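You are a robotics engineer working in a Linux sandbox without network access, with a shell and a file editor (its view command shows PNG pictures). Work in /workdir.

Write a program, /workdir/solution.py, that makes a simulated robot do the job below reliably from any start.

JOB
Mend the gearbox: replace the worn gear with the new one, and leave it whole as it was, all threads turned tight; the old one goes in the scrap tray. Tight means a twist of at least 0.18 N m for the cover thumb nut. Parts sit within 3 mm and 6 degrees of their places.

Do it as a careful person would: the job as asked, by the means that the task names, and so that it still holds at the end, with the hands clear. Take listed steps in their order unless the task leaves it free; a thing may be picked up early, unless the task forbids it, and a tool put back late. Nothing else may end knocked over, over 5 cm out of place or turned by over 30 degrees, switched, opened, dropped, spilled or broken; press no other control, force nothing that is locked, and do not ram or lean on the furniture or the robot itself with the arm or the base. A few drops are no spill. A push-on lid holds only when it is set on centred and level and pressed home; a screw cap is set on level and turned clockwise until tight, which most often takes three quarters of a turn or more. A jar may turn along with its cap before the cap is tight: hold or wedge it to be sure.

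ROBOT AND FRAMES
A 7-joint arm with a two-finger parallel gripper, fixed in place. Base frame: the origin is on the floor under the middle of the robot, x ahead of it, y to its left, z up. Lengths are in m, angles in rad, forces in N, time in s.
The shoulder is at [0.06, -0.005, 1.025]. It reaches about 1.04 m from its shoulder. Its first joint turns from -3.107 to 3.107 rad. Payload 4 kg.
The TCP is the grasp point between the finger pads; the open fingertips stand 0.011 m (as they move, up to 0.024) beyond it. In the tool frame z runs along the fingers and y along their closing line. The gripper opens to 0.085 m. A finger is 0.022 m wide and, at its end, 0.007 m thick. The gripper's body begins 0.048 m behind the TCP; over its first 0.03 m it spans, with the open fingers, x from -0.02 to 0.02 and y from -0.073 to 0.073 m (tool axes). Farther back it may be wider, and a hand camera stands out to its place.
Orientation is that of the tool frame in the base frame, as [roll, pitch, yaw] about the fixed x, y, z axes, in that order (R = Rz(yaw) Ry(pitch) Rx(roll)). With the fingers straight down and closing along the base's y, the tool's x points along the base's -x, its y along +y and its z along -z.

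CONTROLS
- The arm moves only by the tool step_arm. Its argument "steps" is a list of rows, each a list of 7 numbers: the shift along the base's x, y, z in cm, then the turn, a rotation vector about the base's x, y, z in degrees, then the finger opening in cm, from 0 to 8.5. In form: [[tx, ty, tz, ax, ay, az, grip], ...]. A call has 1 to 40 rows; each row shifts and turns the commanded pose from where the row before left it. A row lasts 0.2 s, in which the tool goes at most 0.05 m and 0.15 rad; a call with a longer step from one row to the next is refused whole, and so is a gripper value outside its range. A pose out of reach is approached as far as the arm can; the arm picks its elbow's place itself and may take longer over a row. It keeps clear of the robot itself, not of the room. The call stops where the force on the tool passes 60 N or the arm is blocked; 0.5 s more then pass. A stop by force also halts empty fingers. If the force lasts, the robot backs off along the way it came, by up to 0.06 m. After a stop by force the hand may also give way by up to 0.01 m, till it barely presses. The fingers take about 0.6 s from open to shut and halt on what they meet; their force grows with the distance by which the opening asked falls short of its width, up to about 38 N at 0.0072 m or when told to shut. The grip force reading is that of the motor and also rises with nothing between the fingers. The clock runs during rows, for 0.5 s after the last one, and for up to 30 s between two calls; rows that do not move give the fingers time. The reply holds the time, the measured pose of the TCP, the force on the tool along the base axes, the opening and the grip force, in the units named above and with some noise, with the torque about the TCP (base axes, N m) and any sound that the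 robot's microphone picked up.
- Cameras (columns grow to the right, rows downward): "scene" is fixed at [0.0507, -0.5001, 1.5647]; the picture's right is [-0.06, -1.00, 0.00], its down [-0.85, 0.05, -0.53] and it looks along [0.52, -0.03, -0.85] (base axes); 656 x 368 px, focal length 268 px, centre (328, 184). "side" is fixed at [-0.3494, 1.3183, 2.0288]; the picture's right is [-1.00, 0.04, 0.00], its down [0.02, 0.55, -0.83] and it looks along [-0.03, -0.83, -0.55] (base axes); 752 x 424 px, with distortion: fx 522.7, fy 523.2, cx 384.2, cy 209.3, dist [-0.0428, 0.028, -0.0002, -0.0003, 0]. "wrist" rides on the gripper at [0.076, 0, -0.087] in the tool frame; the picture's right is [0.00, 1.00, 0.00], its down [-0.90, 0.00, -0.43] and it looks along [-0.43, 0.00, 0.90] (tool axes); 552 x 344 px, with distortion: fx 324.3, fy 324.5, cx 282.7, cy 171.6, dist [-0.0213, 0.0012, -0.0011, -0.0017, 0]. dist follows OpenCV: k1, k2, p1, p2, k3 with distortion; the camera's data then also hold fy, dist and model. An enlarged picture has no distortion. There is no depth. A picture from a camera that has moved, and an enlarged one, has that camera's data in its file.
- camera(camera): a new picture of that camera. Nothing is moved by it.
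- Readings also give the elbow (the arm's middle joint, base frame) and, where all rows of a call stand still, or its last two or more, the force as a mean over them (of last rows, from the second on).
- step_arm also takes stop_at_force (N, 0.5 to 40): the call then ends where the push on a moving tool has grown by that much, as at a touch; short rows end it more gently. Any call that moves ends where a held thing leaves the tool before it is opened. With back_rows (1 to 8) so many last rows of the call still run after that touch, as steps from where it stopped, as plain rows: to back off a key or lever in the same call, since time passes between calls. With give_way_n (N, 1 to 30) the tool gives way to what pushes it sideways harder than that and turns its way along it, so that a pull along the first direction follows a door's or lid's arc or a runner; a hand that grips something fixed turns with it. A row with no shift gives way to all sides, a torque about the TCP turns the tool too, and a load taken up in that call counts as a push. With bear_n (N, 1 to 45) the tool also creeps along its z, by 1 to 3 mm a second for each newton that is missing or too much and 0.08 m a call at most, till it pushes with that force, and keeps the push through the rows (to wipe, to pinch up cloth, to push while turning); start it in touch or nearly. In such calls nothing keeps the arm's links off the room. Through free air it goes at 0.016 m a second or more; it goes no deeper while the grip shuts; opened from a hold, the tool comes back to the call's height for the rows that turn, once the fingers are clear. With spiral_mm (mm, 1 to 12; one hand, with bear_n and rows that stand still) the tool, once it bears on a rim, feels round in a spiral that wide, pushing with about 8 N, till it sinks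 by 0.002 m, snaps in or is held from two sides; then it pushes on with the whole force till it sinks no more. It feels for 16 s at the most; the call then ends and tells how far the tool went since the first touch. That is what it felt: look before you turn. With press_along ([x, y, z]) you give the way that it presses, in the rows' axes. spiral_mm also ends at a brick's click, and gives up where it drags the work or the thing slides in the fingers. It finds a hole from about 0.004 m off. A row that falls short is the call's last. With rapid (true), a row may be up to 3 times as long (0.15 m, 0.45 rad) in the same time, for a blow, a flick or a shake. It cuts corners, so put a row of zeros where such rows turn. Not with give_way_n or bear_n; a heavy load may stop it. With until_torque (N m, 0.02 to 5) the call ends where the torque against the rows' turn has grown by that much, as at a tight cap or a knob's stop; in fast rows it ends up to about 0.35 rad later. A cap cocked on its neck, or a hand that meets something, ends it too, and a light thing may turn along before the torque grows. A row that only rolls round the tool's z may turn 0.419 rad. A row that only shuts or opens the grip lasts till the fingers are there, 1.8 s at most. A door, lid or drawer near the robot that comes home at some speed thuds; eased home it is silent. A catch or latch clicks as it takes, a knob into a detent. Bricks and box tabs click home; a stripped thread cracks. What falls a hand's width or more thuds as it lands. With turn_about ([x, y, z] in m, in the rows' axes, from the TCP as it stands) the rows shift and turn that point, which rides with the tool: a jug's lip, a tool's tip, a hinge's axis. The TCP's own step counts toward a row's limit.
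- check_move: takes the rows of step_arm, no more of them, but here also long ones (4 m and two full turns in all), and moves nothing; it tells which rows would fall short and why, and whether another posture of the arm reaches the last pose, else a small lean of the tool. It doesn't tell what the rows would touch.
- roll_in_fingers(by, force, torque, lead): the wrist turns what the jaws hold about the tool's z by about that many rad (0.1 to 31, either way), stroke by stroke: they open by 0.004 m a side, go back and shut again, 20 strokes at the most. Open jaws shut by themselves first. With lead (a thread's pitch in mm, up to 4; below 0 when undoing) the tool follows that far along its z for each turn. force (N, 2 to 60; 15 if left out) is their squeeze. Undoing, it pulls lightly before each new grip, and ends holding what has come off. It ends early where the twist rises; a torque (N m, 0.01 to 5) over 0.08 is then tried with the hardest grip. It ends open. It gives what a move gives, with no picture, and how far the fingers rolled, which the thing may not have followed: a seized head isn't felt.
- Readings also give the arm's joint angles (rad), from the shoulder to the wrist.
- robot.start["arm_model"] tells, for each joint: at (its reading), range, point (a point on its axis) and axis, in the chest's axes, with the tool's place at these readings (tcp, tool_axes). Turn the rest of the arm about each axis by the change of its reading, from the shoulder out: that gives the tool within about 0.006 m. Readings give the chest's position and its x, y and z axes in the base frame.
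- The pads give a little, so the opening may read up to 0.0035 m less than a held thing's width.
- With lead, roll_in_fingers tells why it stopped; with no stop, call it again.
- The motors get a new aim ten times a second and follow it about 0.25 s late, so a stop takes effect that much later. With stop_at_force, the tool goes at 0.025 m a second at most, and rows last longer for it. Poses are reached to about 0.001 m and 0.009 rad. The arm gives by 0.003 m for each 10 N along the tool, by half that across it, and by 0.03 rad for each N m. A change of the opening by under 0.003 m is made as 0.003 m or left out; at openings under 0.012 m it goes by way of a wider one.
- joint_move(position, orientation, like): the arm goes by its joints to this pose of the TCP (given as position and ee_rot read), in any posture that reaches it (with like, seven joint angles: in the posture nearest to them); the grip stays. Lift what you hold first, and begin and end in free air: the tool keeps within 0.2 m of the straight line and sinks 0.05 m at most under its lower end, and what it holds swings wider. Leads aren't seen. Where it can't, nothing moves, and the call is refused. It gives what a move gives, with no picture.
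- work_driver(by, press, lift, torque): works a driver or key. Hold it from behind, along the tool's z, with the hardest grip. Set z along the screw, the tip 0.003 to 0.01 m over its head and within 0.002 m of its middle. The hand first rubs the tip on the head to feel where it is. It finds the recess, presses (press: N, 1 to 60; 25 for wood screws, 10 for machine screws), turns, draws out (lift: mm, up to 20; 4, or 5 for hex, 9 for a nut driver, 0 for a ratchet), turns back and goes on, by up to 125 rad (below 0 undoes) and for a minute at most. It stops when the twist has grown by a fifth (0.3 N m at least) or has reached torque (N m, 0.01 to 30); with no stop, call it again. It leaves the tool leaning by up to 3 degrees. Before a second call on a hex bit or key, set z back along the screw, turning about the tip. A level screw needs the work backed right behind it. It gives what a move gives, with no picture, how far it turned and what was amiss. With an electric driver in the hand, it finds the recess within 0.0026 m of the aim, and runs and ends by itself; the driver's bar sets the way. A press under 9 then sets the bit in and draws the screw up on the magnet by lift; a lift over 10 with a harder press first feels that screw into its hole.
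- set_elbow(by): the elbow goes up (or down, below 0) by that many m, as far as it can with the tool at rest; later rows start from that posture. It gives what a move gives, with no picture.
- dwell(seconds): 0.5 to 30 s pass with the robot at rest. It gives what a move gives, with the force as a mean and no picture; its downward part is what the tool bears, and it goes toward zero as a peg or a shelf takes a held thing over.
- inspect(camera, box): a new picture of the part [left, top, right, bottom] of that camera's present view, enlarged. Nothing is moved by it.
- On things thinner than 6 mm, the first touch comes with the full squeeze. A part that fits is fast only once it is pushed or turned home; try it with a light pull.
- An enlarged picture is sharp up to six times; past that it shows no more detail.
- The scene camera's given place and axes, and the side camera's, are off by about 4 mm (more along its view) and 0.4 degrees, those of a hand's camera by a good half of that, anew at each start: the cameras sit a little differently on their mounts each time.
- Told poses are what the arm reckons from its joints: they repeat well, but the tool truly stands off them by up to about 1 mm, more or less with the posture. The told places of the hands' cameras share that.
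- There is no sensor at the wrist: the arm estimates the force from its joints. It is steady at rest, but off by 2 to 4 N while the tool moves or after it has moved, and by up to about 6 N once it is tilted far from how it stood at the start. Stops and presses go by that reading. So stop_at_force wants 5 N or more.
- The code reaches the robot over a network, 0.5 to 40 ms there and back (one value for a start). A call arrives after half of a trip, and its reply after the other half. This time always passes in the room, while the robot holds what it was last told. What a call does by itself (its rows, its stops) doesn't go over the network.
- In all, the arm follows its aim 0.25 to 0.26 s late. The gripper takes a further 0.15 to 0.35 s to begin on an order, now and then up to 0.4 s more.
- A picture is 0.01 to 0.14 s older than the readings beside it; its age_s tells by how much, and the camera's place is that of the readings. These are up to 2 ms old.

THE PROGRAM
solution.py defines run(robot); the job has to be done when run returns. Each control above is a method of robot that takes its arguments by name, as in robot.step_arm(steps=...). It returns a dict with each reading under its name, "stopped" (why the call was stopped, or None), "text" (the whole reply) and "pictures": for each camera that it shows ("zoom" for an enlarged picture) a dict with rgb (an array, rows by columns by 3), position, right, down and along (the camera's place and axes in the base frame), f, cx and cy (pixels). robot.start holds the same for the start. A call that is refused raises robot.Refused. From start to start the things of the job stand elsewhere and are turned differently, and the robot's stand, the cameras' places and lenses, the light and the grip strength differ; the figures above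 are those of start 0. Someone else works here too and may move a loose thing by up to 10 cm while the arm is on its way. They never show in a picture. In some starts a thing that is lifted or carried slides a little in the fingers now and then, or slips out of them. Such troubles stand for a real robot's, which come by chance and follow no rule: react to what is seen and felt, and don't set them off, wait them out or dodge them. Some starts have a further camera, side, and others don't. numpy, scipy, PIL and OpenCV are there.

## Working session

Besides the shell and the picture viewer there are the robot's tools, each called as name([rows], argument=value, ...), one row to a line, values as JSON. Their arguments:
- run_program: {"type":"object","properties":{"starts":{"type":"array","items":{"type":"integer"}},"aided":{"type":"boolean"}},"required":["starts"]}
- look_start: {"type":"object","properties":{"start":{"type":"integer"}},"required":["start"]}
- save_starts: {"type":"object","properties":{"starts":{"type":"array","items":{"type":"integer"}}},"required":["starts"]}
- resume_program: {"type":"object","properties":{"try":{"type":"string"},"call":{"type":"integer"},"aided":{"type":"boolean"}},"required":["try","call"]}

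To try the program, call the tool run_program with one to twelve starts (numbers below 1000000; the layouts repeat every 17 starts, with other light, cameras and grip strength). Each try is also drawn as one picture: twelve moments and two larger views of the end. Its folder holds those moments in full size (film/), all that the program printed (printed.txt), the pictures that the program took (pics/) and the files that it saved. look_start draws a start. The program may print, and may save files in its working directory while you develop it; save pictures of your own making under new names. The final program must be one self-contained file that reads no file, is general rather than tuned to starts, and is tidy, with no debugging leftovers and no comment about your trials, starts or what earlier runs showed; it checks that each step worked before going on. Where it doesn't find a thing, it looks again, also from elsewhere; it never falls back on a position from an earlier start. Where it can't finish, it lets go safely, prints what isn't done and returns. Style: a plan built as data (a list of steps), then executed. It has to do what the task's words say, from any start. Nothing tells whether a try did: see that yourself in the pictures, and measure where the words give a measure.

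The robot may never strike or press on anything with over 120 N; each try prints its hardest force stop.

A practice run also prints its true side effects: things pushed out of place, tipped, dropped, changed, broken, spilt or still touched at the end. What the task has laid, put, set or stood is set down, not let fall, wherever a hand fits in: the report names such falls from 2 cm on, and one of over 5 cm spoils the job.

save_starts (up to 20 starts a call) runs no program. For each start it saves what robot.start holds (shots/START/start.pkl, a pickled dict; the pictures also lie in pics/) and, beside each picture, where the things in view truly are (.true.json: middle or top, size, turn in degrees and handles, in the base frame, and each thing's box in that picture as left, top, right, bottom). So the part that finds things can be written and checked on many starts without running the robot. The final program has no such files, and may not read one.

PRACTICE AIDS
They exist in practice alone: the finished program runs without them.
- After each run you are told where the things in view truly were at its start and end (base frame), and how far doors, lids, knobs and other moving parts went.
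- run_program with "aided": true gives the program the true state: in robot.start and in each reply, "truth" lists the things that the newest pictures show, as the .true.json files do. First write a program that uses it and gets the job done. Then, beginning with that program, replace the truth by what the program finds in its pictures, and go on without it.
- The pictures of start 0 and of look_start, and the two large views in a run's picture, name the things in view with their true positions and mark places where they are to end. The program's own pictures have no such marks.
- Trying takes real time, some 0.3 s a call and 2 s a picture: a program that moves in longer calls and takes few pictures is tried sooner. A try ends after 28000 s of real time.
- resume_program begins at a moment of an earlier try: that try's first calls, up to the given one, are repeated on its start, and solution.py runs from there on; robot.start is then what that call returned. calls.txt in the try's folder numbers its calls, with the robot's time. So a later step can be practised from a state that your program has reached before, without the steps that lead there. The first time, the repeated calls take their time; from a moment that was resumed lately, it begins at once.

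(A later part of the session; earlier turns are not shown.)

```bash
cd /workdir; cat src/f_world.py
```

```text
# ---------------------------------------------------------------- what stands where

FOUND, SURE = 0.45, 0.6                     # the match from which a thing counts as seen: where expected, and elsewhere
FINEST = 3.3                                # pixels per mm beyond which the shapes are not true
CELL, EXTENT = 5.0, 560.0                   # of the map of the table


class World:
    """The things' poses and the bare parts of the table, as the cameras show them."""

    def __init__(self, robot, arm):
        self.robot, self.arm = robot, arm
        self.things = make_things()
        self.churn, self.pinion, self.crank = (self.things[name] for name in ('churn', 'pinion', 'crank'))
        self.held, self.grip, self.in_hand = None, None, None
        self.lenses = robot.start['pictures']
        self.mount = inv(arm.tool) @ camera_of(self.lenses['wrist'])
        self.crank_turn = 0.0
        self.map_middle = self.wood = self.bare = self.blocked = self.top = self.inland = None
        self.kept_for = {}
        self.churn.pose = np.eye(4)
        for part in self.things.values():
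            if part.holds and part.name != 'new gear':
                part.pose = self.home(part)

    # -- bookkeeping

    @property
    def table(self):
        return self.churn.pose[2, 3]

    def standing(self, *but):
        return [thing for thing in self.things.values()
                if thing.pose is not None and thing is not self.held and thing not in but]

    def bodies(self, *but):
        """The (shape, pose) of every known thing but these."""
        bodies = [(thing.shape, thing.pose) for thing in self.standing(*but)]
        if self.held and self.held not in but:
            bodies.append((self.held.shape, self.arm.tool @ self.in_hand))
        return bodies

    def home(self, part):
        return self.churn.pose @ upright(part.seat, self.crank_turn if part in (self.pinion, self.crank) else 0)

    def seat_of(self, part):
        """A part's home, but in line with the pinion if it goes on that."""
        seat = self.home(part)
        if part.seat[:2] == PINION_PIN and part is not self.pinion:
            seat[:2, 3] = apply(self.pinion.pose, (part.seat[2] + part.mouth - self.pinion.seat[2]) * UP)[:2]
        if part is self.crank:
            seat = seat @ spin(wrap(yaw_of(self.pinion.pose) - yaw_of(seat), 90))
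        return seat

    def over_churn(self, point, margin=10.0):
        point = apply(inv(self.churn.pose), point)
        return norm(point[:2]) < LID_RADIUS + margin and point[2] > LID_HEIGHT

    def on_churn(self, thing):
        return thing is self.churn or self.over_churn(apply(thing.pose, thing.middle))

    def in_tray(self, point):
        trays = [tray for tray in self.standing(self.churn) if not tray.holds]
        return any(abs(apply(inv(tray.pose), point)[:2]).max() < 62 for tray in trays)

    def on_pin(self, part):
        off = inv(self.home(part)) @ part.pose
        return norm(off[:2, 3]) < 4.5 and -5 < off[2, 3] < part.tip + 2 and tilt_of(off) < 6 + part.slop

    def seated(self, part):
        return part.pose is not None and self.on_pin(part) and part.pose[2, 3] - self.home(part)[2, 3] < 3

    def landmarks(self):
        """The churn and those parts on it that cannot shift."""
        fixed = [self.things[name] for name in ('cover', 'left nut', 'front nut')]
        return [self.churn] + [part for part in fixed if part is not self.held and self.seated(part)]

    def move_churn(self, motion):
        for thing in [thing for thing in self.standing() if self.on_churn(thing)]:
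            thing.pose = motion @ thing.pose

    def square_up(self, gear, tray):
        """Of a gear's like turns, take the one in line with its tray and nearest to the churn's."""
        yaw = yaw_of(self.churn.pose)
        if tray.pose is not None:
            yaw += wrap(yaw_of(tray.pose) - yaw, tray.period)
        gear.pose = gear.pose @ spin(gear.period * round(wrap(yaw - yaw_of(gear.pose)) / gear.period))

    # -- pictures

    def look(self, points=None, camera='wrist'):
        """A view from where the hand is, enlarged on the points if any are given."""
        whole = View(self.lenses[camera], self.arm.tool @ self.mount)
        size, corner, longest_f = whole.size, np.zeros(2), np.inf
        if points is not None:
            longest_f = whole.f * FINEST / whole.scale(points.mean(0))
            pixels = np.clip(whole.project(points), 0, whole.size)
            size = whole.size * np.clip(((np.ptp(pixels, axis=0) + 16) * 1.15 / whole.size).max(), 0.17, 1)
            corner = np.clip((pixels.min(0) + pixels.max(0) - size) / 2, 0, whole.size - size)
        reply = self.robot.inspect(camera=camera, box=[int(edge) for edge in (*corner, *(corner + size))])
        picture = reply['pictures']['zoom']
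        if camera != 'wrist':
            return View(picture, camera_of(picture))
        hand = [(fingers(round(self.arm.opening)), self.arm.tool)]
        return View(picture, whole.camera, hand, longest_f)

    def look_at(self, thing, place, margin=5.0):
        corners = apply(place, thing.corners)
        return self.look(np.vstack([corners + margin * heading(angle) for angle in (0, 120, 240)]))

    # -- following known things

    def fit_churn(self, views, scope=3.0):
        """Follow the churn where it has slid a little. True if it was seen."""
        marks = self.landmarks()
        motion, match = fit(views, [(thing.shape, thing.pose) for thing in marks], self.churn.pose,
                            (scope, scope, 0, 0, 0, 0), (scope, scope, 0.1, 0.01, 0.01, 0.5), self.bodies(*marks), 1.5)
        if match > FOUND:
            self.move_churn(motion)
        return match > FOUND

    def fit_thing(self, views, thing, guess, scope=5.0, rise=0.0, turn=12.0, tilt=0.5):
        """The pose near a guess in which a thing fits the views, and the match."""
        if abs(guess[2, 2]) > 0.95:
            turn = min(turn, (30 if thing is self.pinion else thing.period) / 2)
        frame = pose(apply(guess, thing.holds[0].centre if thing.holds else thing.middle))
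        motion, match = fit(views, [(thing.shape, guess)], frame, (scope, scope, rise, 0, 0, turn),
                            (scope, scope, max(rise, 0.5), tilt, tilt, max(turn, 0.01)), self.bodies(thing),
                            max(1.0, scope / 6, thing.radius / 50))
        return motion @ guess, match

    def fit_on_pin(self, views, part, yaw):
        """The pose in which a part on its pin fits the views, down in its seat or else caught higher up."""
        seat, found = upright(self.home(part)[:3, 3], yaw), []
        for height in np.arange(0, part.tip + 2, 4):
            for sag in SAGS if part is self.crank else [np.eye(4)]:
                place, match = self.fit_thing(views, part, shift(z=height) @ seat @ sag, scope=2, rise=bool(height),
                                              turn=18, tilt=part.slop / 3)
                found.append((match - 0.06 * bool(height), place, match))
            if max(found, key=first)[0] > 0.72:
                break
        return max(found, key=first)[1:]

    def see(self, thing, scope=8.0):
        """Look closely at a thing where it should be, and note its pose. True if it is there."""
        views = [self.look_at(thing, thing.pose, scope)]
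        if thing.holds and self.on_pin(thing):
            place, match = self.fit_on_pin(views, thing, yaw_of(thing.pose))
        else:
            place, match = self.fit_thing(views, thing, thing.pose, scope)
        if match > FOUND:
            thing.pose = place
        return match > FOUND

    def see_held(self):
        """Note how the held part sits in the fingers, which it may have slid in. True if it was seen."""
        part, tool = self.held, self.arm.tool
        views, body = [self.look_at(part, tool @ self.in_hand)], [(part.shape, tool @ self.in_hand)]
        frame = upright(apply(tool, (fingertip(self.arm.opening) - 6) * UP), bearing(tool[:3, 1]) - 90)
        roll = min(part.period / 2, 15 if part.round else 2)
        motion, match = fit(views, body, frame, (1, 0, 6, 0, 4, roll), (0.5, 0.5, 3, 0.3, 0.7, roll + 0.01))
        if match < FOUND + 0.15:
            moved, better = fit(views, body, frame, (9, 0, 9, 0, 50, roll), (3, 0.5, 9, 0.5, 50, roll + 0.01), step=1.5)
            if better > match + 0.1:
                motion, match = moved, better
        if match > FOUND:
            self.in_hand = inv(tool) @ motion @ tool @ self.in_hand
        return match > FOUND

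    def see_pinion(self):
        """Note how the pinion leans and is turned on its pin."""
        guess = upright(self.home(self.pinion)[:3, 3], yaw_of(self.pinion.pose))
        motion, match = fit([self.look_at(self.pinion, guess)], [(self.pinion.shape, guess)], guess,
                            (0, 0, 0, 2.4, 2.4, 15), (0.4, 0.4, 0.5, 2, 2, 15), self.bodies(self.pinion), 0.7)
        if match > FOUND - 0.1:
            self.pinion.pose = motion @ guess

    # -- finding things

    def find_lid(self, view):
        """Where in a view the churn stands, or None."""
        lid, found = self.churn.shape[:1], []
        for middle in blue_discs(view):
            guess = pose(middle - LID_HEIGHT * UP)
            motion, match = fit([view], [(lid, guess)], pose(middle), (12, 12, 12, 0, 0, 0),
                                (30, 30, 30, 0.01, 0.01, 0.01), step=4)
            if 300 < norm(middle - self.arm.shoulder) < 1000 and len(edges(view, lid, motion @ guess)[0]) > 20:
                found.append((match, (motion @ guess)[:3, 3]))
        match, foot = max(found, key=first, default=(0, None))
        return foot if match > 0.62 else None

    def find_churn(self, view):
        """Find the churn, with all that is on it, anywhere in a view. True if it was seen."""
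        foot = self.find_lid(view)
        if foot is None:
            return False
        if self.bare is not None:
            foot[2] = self.table
        self.move_churn(pose(foot - self.churn.pose[:3, 3]))
        marks, results = self.landmarks(), []
        rise = 3 if self.bare is None else 0.1
        for turn in range(0, 360, 20):
            turned = about(foot, turn * UP)
            motion, match = fit([view], [(thing.shape, turned @ thing.pose) for thing in marks], pose(foot),
                                (2, 2, 0, 0, 0, 10), (3, 3, rise, 0.01, 0.01, 20), step=2)
            results.append((match, motion @ turned))
        self.move_churn(max(results, key=first)[1])
        return self.fit_churn([view])

    def calibrate(self, views, pads):
        """Find how the camera truly sits on the hand, from views of the churn all round and one of the finger pads."""
        faces, tool, marks = pad_faces(self.arm.opening), self.arm.tool, self.landmarks()
        pads.hand = ()
        told = [(view, view.camera) for view in (pads, *views)]

        def mounted(x):
            for view, camera in told:
                view.camera = camera @ pose(x[:3], x[3:6])

        def slid(x):
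            return self.churn.pose @ upright(x[6:9], x[9]) @ inv(self.churn.pose)

        def sightings(x):
            mounted(x)
            return [(pads, faces, tool, ())] + [(view, thing.shape, slid(x) @ thing.pose, self.bodies(thing))
                                                for view in views for thing in marks]

        motion, _ = fit([pads], [(faces, tool)], tool, (6, 6, 6, 0, 0, 0), (3, 3, 3, 0.01, 0.01, 0.01))
        start = np.r_[(inv(pads.camera) @ inv(motion) @ pads.camera)[:3, 3], np.zeros(7)]
        mounted(start)
        self.move_churn(fit(views, [(thing.shape, thing.pose) for thing in marks], self.churn.pose,
                            (7, 7, 7, 0, 0, 0), (7, 7, 7, 0.01, 0.01, 2), self.bodies(*marks), 1.5)[0])
        x, match = refine(sightings, start, (3, 3, 3, 0.25, 0.25, 0.25, 3, 3, 3, 1))
        if match < FOUND:
            raise Trouble('the gearbox does not look as it should')
        mounted(x)
        self.mount = self.mount @ pose(x[:3], x[3:6])
        self.move_churn(slid(x))

    def find_crank(self, views):
        """Note which way the crank points."""
        guesses = [self.churn.pose @ upright(self.crank.seat, turn) @ SAGS[0] for turn in range(0, 360, 20)]
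        place, match = max((self.fit_thing(views, self.crank, guess, scope=2, turn=10, tilt=3) for guess in guesses),
                           key=second)
        if match < FOUND:
            raise Trouble('the crank is not to be seen')
        self.crank_turn = yaw_of(inv(self.churn.pose) @ place)
        self.crank.pose, self.pinion.pose = place, self.home(self.pinion)

    def floors(self, view, pixel, thing):
        """The spots, on the table or on the churn, over which a pixel may show a thing."""
        eye, ray = view.camera[:3, 3], view.rays(np.array([pixel], float))[0]
        covered = self.things['cover'] in self.landmarks()
        for height in 1, LID_HEIGHT, 122, COVER_HEIGHT if covered else 134:
            spot = eye + ray * (self.table + height + thing.middle[2] - eye[2]) / min(ray[2], -0.05)
            if height > 1:
                possible = thing.holds and self.over_churn(spot, 0)
            else:
                behind = view.hidden(spot[None], [(self.churn.shape[:2], self.churn.pose)])[0]
                possible = not behind and self.top[self.cell_of(spot)]
            if possible:
                yield spot - thing.middle[2] * UP

    def shows(self, view, thing, place):
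        """Whether a view would show most of a thing in a pose."""
        points = apply(place, thing.skin[::1 + len(thing.skin) // 100])
        points = points[points[:, 2] >= np.median(points[:, 2])]
        return np.mean(view.shows(view.project(points)) & ~view.hidden(points, self.bodies(thing), 0)) > 0.65

    def suspects(self, view, thing):
        """Spots where a view shows something that may be the thing, likeliest first."""
        size = 2 * thing.radius * view.f / (view.camera[2, 3] - self.table)
        scores, spots = promise(view, thing, self.bodies(thing), size), []
        for _ in range(40):
            pixel = cv2.minMaxLoc(scores)[3]
            cv2.circle(scores, pixel, round(0.6 * size), 0, -1)
            spots += self.floors(view, pixel, thing)
        return spots[:10 if thing.holds else 3]

    def evidence(self, view, thing, place, match):
        """How much speaks for a thing in a pose: its edges borne out, and its colour rather than the table's."""
        own, wood = (likeness(view, thing.shape, place, colour) for colour in (thing.colour, self.wood))
        edge_count = len(edges(view, thing.shape, place, self.bodies(thing))[0])
        return (match - 0.25) * math.sqrt(edge_count) * (0.3 + own) * (1 if own > wood else 0.5)

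    def candidates(self, view, thing):
        """The poses in which a view may show a thing, likeliest first."""
        step, spots, found = max(2.0, thing.radius / 18), self.suspects(view, thing), []
        others = [other for other in self.standing(thing, self.churn) if bool(other.holds) == bool(thing.holds)]
        guesses = [sweep(view, thing, thing.turns(rest), spot, 0.6 * thing.radius, step)
                   for spot in spots for rest in (UPRIGHT, *thing.rests)]
        guesses += [shift(z=height) @ self.home(thing) for height in (0, thing.mouth) if thing.holds]
        for guess in guesses:
            apart = [norm(apply(other.pose, other.middle) - apply(guess, thing.middle))
                     > 0.5 * min(other.radius, thing.radius, 20) for other in others]
            if all(apart) and self.shows(view, thing, guess):
                place, match = self.fit_thing([view], thing, guess, step, turn=4, tilt=2 if thing.holds else 0.1)
                if match > 0.3:
                    found.append((self.evidence(view, thing, place, match), place))
        return [place for _, place in sorted(found, key=first, reverse=True)]

    def search(self, view, thing, least=SURE):
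        """Search a view for a thing, and look closely at what may be it. True if it was found."""
        tried = []
        for place in self.candidates(view, thing):
            middle = apply(place, thing.middle)
            if len(tried) < 3 and all(norm(middle - other) > 6 for other in tried):
                tried.append(middle)
                if self.identify(thing, place, least):
                    return True
        return False

    def identify(self, thing, place, least=SURE):
        """Look closely at what lies near a pose. True if it is the thing, whose pose is then noted."""
        view, found = self.look_at(thing, place, 10), []
        spot = np.r_[apply(place, thing.middle)[:2], apply(place, thing.corners)[:, 2].min()]
        rise = 4 * self.over_churn(spot + 5 * UP)
        if not rise:
            spot[2] = self.table + TRAY_FLOOR * self.in_tray(spot) * bool(thing.holds)
        for guess in place, *(sweep(view, thing, thing.turns(rest), spot, 7, 1.4) for rest in (UPRIGHT, *thing.rests)):
            place, match = self.fit_thing([view], thing, guess, 2, rise, turn=6, tilt=4 if thing.holds else 0.1)
            match -= 0.02 * max(abs(apply(place, thing.corners)[:, 2].min() - spot[2]) - 4 - 2 * rise, 0)
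            found.append((self.evidence(view, thing, place, match), match, place))
        _, match, place = max(found, key=first)
        if thing.holds and rise and tilt_of(place) < 20 and norm((place - self.home(thing))[:2, 3]) < 12:
            pinned, nearly = self.fit_on_pin([view], thing, yaw_of(place))
            if nearly > match - 0.08:
                place, match = pinned, nearly
        rivals = [self.wood] + [other.colour for other in self.things.values() if other.shape is thing.shape]
        own, *others = (likeness(view, thing.shape, place, colour) for colour in (thing.colour, *rivals))
        if match < least or own < max(0.15 if thing.holds else 0.55, *others) or not self.shows(view, thing, place):
            return False
        thing.pose = levelled(thing, place)
        return True

    # -- the map of the table

    def cell_of(self, point):
        return tuple(np.round((point - self.map_middle + EXTENT)[:2].clip(0, 2 * EXTENT) / CELL).astype(int).tolist())

    def avoid(self, point, radius):
        """Take the table around a point for no longer bare."""
        cv2.circle(self.bare, self.cell_of(point)[::-1], round(radius / CELL), 0, -1)

    def map_table(self, views):
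        """Note where around the churn the table is bare, and where behind it something else may stand."""
        across = np.arange(-EXTENT, EXTENT + 1, CELL)
        offsets = grid(across, across, [0.0])
        cells, square_shape = offsets + self.churn.pose[:3, 3], (len(across), len(across))
        colours, clear, covered = [], [], np.zeros(len(cells), bool)
        for view in views:
            pixels = view.project(cells)
            shown = view.shows(pixels)
            shown[shown] = ~view.hidden(cells[shown], (), 2)
            behind = shown.copy()
            behind[shown] = view.hidden(cells[shown], self.bodies(), 2)
            covered |= behind
            clear.append(shown & ~behind)
            colours.append(view.colours(pixels.reshape(*square_shape, 2)).reshape(-1, 3))
        colours, clear = np.array(colours), np.array(clear)
        self.wood = np.median(colours[clear & (np.linalg.norm(offsets, axis=1) < 170)], axis=0)
        hues, wood = hue_of(tone_of(colours)), hue_of(tone_of(self.wood))
        wooden = (hues @ wood > 0.45 * wood @ wood) & (np.linalg.norm(hues - wood, axis=2) < 0.4)
        bare = ((clear & wooden).any(0) | (covered & ~clear.any(0))).reshape(square_shape).astype(np.uint8)
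        self.bare = cv2.morphologyEx(cv2.morphologyEx(bare, cv2.MORPH_OPEN, None), cv2.MORPH_CLOSE, None, iterations=2)
        self.map_middle = self.churn.pose[:3, 3]
        far = offsets @ heading(bearing(self.map_middle - self.arm.shoulder)) > LID_RADIUS + 20
        self.blocked = far.reshape(square_shape) & (self.bare == 0)
        whole = cv2.fillConvexPoly(np.zeros_like(bare), cv2.convexHull(cv2.findNonZero(self.bare)), 1)
        self.top = whole & ~self.blocked
        self.inland = CELL * cv2.distanceTransform(whole | self.blocked, cv2.DIST_L2, 5)


def levelled(thing, place):
    """A pose, stood upright if it nearly is."""
    if tilt_of(place) > 4:
        return place
    return about(apply(place, thing.middle), -lean_of(place @ FLIP)) @ place
```

```bash
cd /workdir; cat src/g_plan.py
```

```text
# ---------------------------------------------------------------- choosing grips and places

SPARE = 14                                  # how much wider than a part the fingers come down
MOST_LEAN = 72
EASE = 12                                   # from how far a tilt any part drops back into its rest
REGRIP = 50                                 # the cost of putting a part down on its way
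AWKWARD = 150                               # the cost from which a way is compared with roundabout ones
RELIEF_CELL = 2.0
CLEARANCES = ({2: np.inf, 6: 8}, {6: np.inf, 12: 25, 24: 8})    # costs by distance, for the fingers and for the rest
ORIGIN = np.zeros((1, 3))


@dataclass(frozen=True)
class Grip:
    tool: np.ndarray                        # in the part's frame
    width: float
    cost: float = 0.0
    firm: bool = True                       # good for work on the gearbox
    rough: bool = False                     # not at one of the part's holds, so that the part may shift
    side: float = 0.0                       # how far round a round part it is from the same grip in grips_of

    @property
    def opening(self):
        return min(self.width + SPARE, 85)


@dataclass(frozen=True)
class Places:
    """Where a part may be brought: to each of the poses moved to each of the spots, at a cost."""
    kind: str                               # 'seat', 'scrap tray', 'table' or 'way station'
    poses: np.ndarray
    spots: np.ndarray
    costs: np.ndarray
    alike: int = 1                          # so many poses in a row differ only by a round part's turn about its axis

    def poses_for(self, grip):
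        return self.poses if self.kind == 'seat' else self.poses @ spin(-grip.side)


@lru_cache(None)
def grips_of(part):
    """The ways to hold a part: for a round one from one side only, since any other is as good."""
    grips = []
    for rank, hold in enumerate(part.holds):
        for side, pitch, depth in grid([0] if part.round else [0, 180], np.arange(-180, 180, 7.5), (6, 3.5, 1)):
            tool = (pose(hold.centre, hold.turn) @ spin(side) @ pose(turn=(0, pitch, 0))
                    @ FLIP @ shift(z=depth - fingertip(hold.width)))
            grips.append(Grip(tool, hold.width, 12 * rank + 4 * (6 - depth), rank == 0 and depth > 3))
    return grips


@lru_cache(None)
def hand_points(opening):
    """Points over the fingers, then over the rest of the hand, each followed by the direction that it faces."""
    def faces(boxes, step):
        for low, high in boxes:
            for axis in range(3):
                for sign, end in (-1, low), (1, high):
                    points = grid(*([end[k]] if k == axis else np.linspace(a, b, math.ceil((b - a) / step) + 1)
                                    for k, (a, b) in enumerate(zip(low, high))))
                    yield np.c_[points, np.tile(sign * np.eye(3)[axis], (len(points), 1))]

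    boxes = hand_boxes(opening)
    return np.vstack([*faces(boxes[[0, 1, 3, 4]], 5.6)]), np.vstack([*faces(boxes[[2, 5, 6, 7, 8]], 17)])


class Planner:
    """Chooses how to take a part and where to put it, for a hand that comes from above."""

    def __init__(self, world, part):
        self.world, self.arm, self.part = world, world.arm, part
        size = (round(2 * EXTENT / RELIEF_CELL) + 1,) * 2
        heights = cv2.resize(300 * world.blocked.astype(np.float32), size, interpolation=cv2.INTER_NEAREST)
        for thing in world.standing(part):
            points = apply(thing.pose, thing.skin)
            np.maximum.at(heights, self.cells(points), points[:, 2] - world.table)
        self.relief = {margin: cv2.dilate(heights, cv2.getStructuringElement(cv2.MORPH_ELLIPSE, (margin + 1,) * 2))
                       for margins in CLEARANCES for margin in margins}
        self.bare = cv2.resize(world.bare, size, interpolation=cv2.INTER_NEAREST) & (self.relief[2] < 1)
        self.skin = part.skin[::1 + len(part.skin) // 300]

    def cells(self, points):
        index = (points[..., :2] - self.world.map_middle[:2] + EXTENT) / RELIEF_CELL + 0.5
        index = index.clip(0, 2 * EXTENT / RELIEF_CELL).astype(int)
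        return index[..., 0], index[..., 1]

    # -- what a pose of the hand costs; infinite if it cannot be had

    def crowding(self, tool, spots, opening):
        """How close the hand comes to the table and to other things, when moved to each of the spots."""
        costs = np.zeros(len(spots))
        for points, gap, margins in zip(hand_points(round(opening)), (1, 5), CLEARANCES):
            points = apply(tool, points[points[:, 3:] @ tool[2, :3] < -0.05, :3])
            heights = points[:, 2] + spots[0, 2] - self.world.table - gap
            if heights.min() < 0:
                return np.inf
            cells = self.cells(points + spots[:, None])
            for margin, cost in margins.items():
                costs[(heights < self.relief[margin][cells]).any(1)] += cost
        return costs

    def fouls(self, grip, tools):
        """Whether the hand, as it comes down and shuts, would meet the part itself beside its hold."""
        points = apply(inv(grip.tool), self.skin)
        wide = abs(points[:, 1]) > grip.width / 2 + 2
        under = points - np.arange(0, 41, 8)[:, None, None, None] * tools[:, None, 2, :3]
        fingers_hit = wide & (abs(under[..., 0]) < 12) & (under[..., 2] < fingertip(grip.width) + 1)
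        return (fingers_hit | (abs(under[..., 0]) < 25) & (under[..., 2] < -44)).any((0, 2))

    def strain(self, tools, on_pin):
        """How awkward tool poses are for the arm."""
        twist, bend, span = self.arm.posture(tools)
        lean = angle_between(-tools[..., :3, 2], UP)
        short = self.arm.shortfall(shift(z=self.part.tip if on_pin else 10) @ tools)
        possible = (abs(twist) <= TWIST) & (20 < bend) & (bend < 112) & (span > 330)
        possible &= short <= (self.part.slop if on_pin else 1.5)
        costs = 0.6 * lean + 0.03 * abs(twist) + 3 * short
        if on_pin:
            possible &= lean <= (MOST_LEAN if self.part.thread is None else 0.5)
            costs += 2 * AWKWARD * (lean > 20)
        return np.where(possible, costs, np.inf)

    def efforts(self, grip, places, on_pin=False):
        """The places' costs, with those of the hand that holds the part there."""
        tools = places.poses @ grip.tool
        able = (abs(tools[:, 2, 1]) < 0.35) & (angle_between(-tools[:, :3, 2], UP) < MOST_LEAN) & (grip.firm >= on_pin)
        costs = np.full(places.costs.shape, np.inf)
        if able.any() and costs.size:
            able[able] = ~self.fouls(grip, tools[able])
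            moved = np.repeat(tools[able, None], len(places.spots), 1)
            moved[..., :3, 3] += places.spots
            costs[able] = places.costs[able] + self.strain(moved, on_pin)
        for tool, row in zip(tools, costs):
            if np.isfinite(row).any():
                row[np.isfinite(row)] += self.crowding(tool, places.spots[np.isfinite(row)], grip.opening)
        return costs

    def eased(self, grip, place):
        """A pose from which the part tips into a place by itself, so that the hand need not lean so far."""
        lean = lean_of(place @ grip.tool)
        ease = min(norm(lean) - 25, self.part.settle if tilt_of(place) < 1 else EASE)
        if ease <= 0:
            return place
        foot = np.r_[apply(place, self.part.middle)[:2], apply(place, self.part.corners)[:, 2].min()]
        return self.part.resting(pose(turn=-ease * lean / norm(lean)) @ place, foot)

    def arrivals(self, grip, places):
        """The cost of putting the part, so held, in each of the places."""
        if places.kind == 'seat':
            wound_up = self.arm.posture(places.poses @ grip.tool)[0] >= TWIST - 20
            return self.efforts(grip, places, True) + np.where(wound_up | (self.part.thread is None), 0, np.inf)[:, None]
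        poses = places.poses_for(grip)
        near = angle_between(-(poses @ grip.tool)[:, :3, 2], UP) < MOST_LEAN + max(self.part.settle, EASE)
        poses = [self.eased(grip, place) if worth_it else place for place, worth_it in zip(poses, near)]
        return self.efforts(grip, replace(places, poses=shift(z=3) @ poses))

    # -- the options

    def picks(self):
        """The ways to take the part as it lies, cheapest first, as (cost, number in grips_of, grip)."""
        part, up, found = self.part, self.part.pose[2, :3], []
        sides = [0] if not part.round else range(0, 360, 15) if abs(up[2]) > 0.95 else bearing(up) + np.r_[0, 180]
        here = Places('', part.pose @ [spin(side) for side in sides], ORIGIN, np.zeros((len(sides), 1)))
        for number, grip in enumerate(grips_of(part)):
            for side, cost in zip(sides, self.efforts(grip, here, self.world.on_pin(part))[:, 0]):
                if cost < np.inf:
                    turned = replace(grip, tool=spin(side) @ grip.tool, side=side)
                    swing = abs(self.arm.posture(part.pose @ turned.tool)[0] - self.arm.twist)
                    found.append((cost + grip.cost + 0.03 * swing, number, turned))
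        return sorted(found, key=first)

    def pinches(self):
        """Rough grips across the part, however it lies, cheapest first, as (cost, grip)."""
        part, found, side = self.part, [], bearing(self.part.pose[2]) * self.part.round
        skin, here = apply(part.pose, part.skin), Places('', part.pose[None], ORIGIN, np.zeros((1, 1)))
        for centre in apply(part.pose, [part.middle, *(hold.centre for hold in part.holds)]):
            for yaw, pitch in grid(np.arange(0, 360, 15), np.arange(-45, 46, 7.5)):
                frame = upright(centre, yaw) @ pose(turn=(0, pitch, 0)) @ FLIP
                depth = min(12, (centre[2] - skin[:, 2].min() - 2 - 11 * abs(frame[2, 0])) / -frame[2, 2])
                points = apply(inv(frame), skin)
                across = points[(abs(points[:, 0]) < 11) & (points[:, 2] < depth), 1]
                width = np.ptp(across) if len(across) else 0
                if 6 < width < 79 and depth > 0:
                    tool = frame @ shift(y=across.min() + width / 2, z=depth - fingertip(width))
                    grip = Grip(inv(part.pose) @ tool, width, firm=False, rough=True, side=side)
                    found.append((self.efforts(grip, here)[0, 0] + 0.2 * width - depth, grip))
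        return sorted((option for option in found if option[0] < np.inf), key=first)

    def seats(self):
        yaws = np.arange(0, 360, max(self.part.period, 90) if self.part.period else 15)
        poses = np.array([self.world.seat_of(self.part) @ spin(yaw) for yaw in yaws])
        return Places('seat', poses, ORIGIN, 25.0 * (yaws[:, None] > 0) * (self.part.thread is None))

    def scrap(self):
        floor = apply(self.world.things['scrap tray'].pose, TRAY_FLOOR * UP)
        poses = [self.part.resting(spin(yaw) @ pose(turn=rest), floor)
                 for rest in self.part.steady_rests for yaw in range(0, 360, 15)]
        return Places('scrap tray', np.array(poses), ORIGIN, np.zeros((len(poses), 1)))

    def parking(self, kind, rest=UPRIGHT):
        """Bare spots beside the churn where the part, in a rest, has room around it."""
        part, churn, bare = self.part, self.world.churn.pose, self.bare.copy()
        for other, place in self.world.kept_for.items():
            if kind == 'table' and other is not part and self.world.seated(other):
                cv2.fillConvexPoly(bare, cv2.convexHull(np.c_[self.cells(apply(place, other.corners))[::-1]]), 0)
        room = RELIEF_CELL * cv2.distanceTransform(bare, cv2.DIST_L2, 5)
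        across = np.arange(-390, 391, 15 if kind == 'table' else 39)
        spots = churn[:3, 3] + grid(across, across, [0.0])
        spots = spots[room[self.cells(spots)] > 15]
        flips = (0, 180) if part.round and rest not in (UPRIGHT, ON_HEAD) else (0,)
        poses = np.array([part.resting(spin(yaw_of(churn) + yaw) @ pose(turn=rest) @ spin(flip), np.zeros(3))
                          for yaw in range(0, 360, 15 if kind == 'table' else 30) for flip in flips])
        gaps = np.array([room[self.cells(spots[:, None] + apply(place, self.skin[::2]))].min(1) for place in poses])
        offsets = spots - churn[:3, 3]
        outward = offsets @ heading(bearing(churn[:3, 3] - self.arm.shoulder))
        brink = np.maximum(170 - np.array([self.world.inland[self.world.cell_of(spot)] for spot in spots]), 0)
        costs = (0.12 * abs(np.linalg.norm(offsets, axis=1) - 175) + 0.9 * np.maximum(40 - gaps, 0)
                 + 0.12 * np.maximum(outward, 0) + (0.17 if part.round else 0.03) * brink)
        costs[gaps < 8] = np.inf
        return Places(kind, poses, spots, costs, len(poses) if part.round and len(flips) == 1 else len(flips))

    def makeshift(self, goal):
        """The places that will do for a part that is only to be out of the way and cannot be stood up."""
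        options = [self.parking('table', rest) for rest in self.part.steady_rests[1:] if goal == 'table']
        return [replace(places, costs=places.costs + 5 * AWKWARD) for places in options]

    def places(self, goal):
        return self.seats() if goal == 'seat' else self.scrap() if goal == 'scrap tray' else self.parking(goal)

    def routes(self, goal):
        """Ways to the goal on which the part is put down and taken anew, perhaps more than once.

        Gives for each of grips_of the cost from there on, and the way stations with the same.
        """
        grips, goals = grips_of(self.part), self.places(goal)
        stations = [self.parking('way station', rest) for rest in self.part.steady_rests]
        if goal == 'table':
            goals = stations[0]
        direct = np.array([self.arrivals(grip, goals).min(initial=np.inf) for grip in grips])
        ins = [np.array([self.arrivals(grip, station) for grip in grips]) for station in stations]
        outs = [np.array([self.efforts(grip, station) + grip.cost for grip in grips]) for station in stations]
        onward, rests = direct, []
        for _ in range(3):
            rests = [(out + onward[:, None, None]).min(0) + REGRIP for out in outs]
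            rests = [rest.reshape(-1, station.alike, len(station.spots)).min(1).repeat(station.alike, 0)
                     for rest, station in zip(rests, stations)]
            onward = np.min([direct, *((way + rest).min((1, 2), initial=np.inf) for way, rest in zip(ins, rests))], 0)
        return onward, [replace(station, costs=station.costs + rest) for station, rest in zip(stations, rests)]

    # -- the choice

    def grip_for(self, goal):
        """The grip with which the part gets to its goal, or else nearer to that."""
        picks, places, options = self.picks(), self.places(goal), []
        for cost, _, grip in picks[:400]:
            if len(options) > (20 if goal == 'seat' else 2):
                break
            more = self.arrivals(grip, places).min(initial=np.inf)
            if more < AWKWARD:
                options.append((cost + more, grip))
        if not options:
            onward, stations = self.routes(goal)
            options = [(cost + onward[number], grip) for cost, number, grip in picks if onward[number] < np.inf]
        if not options:
            options = [(cost + self.best_place(grip, [places, *stations, *self.makeshift(goal)])[0], grip)
                       for cost, grip in self.pinches()[:20]]
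        cost, grip = min(options, key=first, default=(np.inf, None))
        if cost == np.inf:
            raise Trouble('there is no way to take it')
        return grip

    def best_place(self, grip, options):
        """The cheapest place among several sets of them, as (cost, pose, kind)."""
        found = [(np.inf, None, None)]
        for places in options:
            costs = self.arrivals(grip, places)
            for k in np.argsort(costs, axis=None)[:min(60, np.isfinite(costs).sum())]:
                turn, spot = np.unravel_index(k, costs.shape)
                place = pose(places.spots[spot]) @ places.poses_for(grip)[turn]
                swing = abs(self.arm.posture(place @ grip.tool)[0] - self.arm.twist)
                found.append((costs[turn, spot] + 0.05 * swing, place, places.kind))
        return min(found, key=first)

    def keep_room(self):
        """Keep a spot on the table free for the part."""
        usual = min(grips_of(self.part), key=lambda grip: grip.cost + norm(lean_of(grip.tool)))
        _, place, kind = self.best_place(usual, [self.parking('table')])
        if kind:
            self.world.kept_for[self.part] = place

    def place_for(self, goal):
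        """For the held part: the pose in which to let go of it, the pose that it then takes, and the kind of place."""
        grip = replace(self.world.grip, tool=inv(self.world.in_hand))
        places = self.places(goal)
        cost, place, kind = self.best_place(grip, [places])
        if cost > AWKWARD:
            cost, place, kind = self.best_place(grip, [places, *self.routes(goal)[1], *self.makeshift(goal)])
        if not kind:
            raise Trouble('there is no place to put it')
        return place if kind == 'seat' else self.eased(grip, place), place, kind
```

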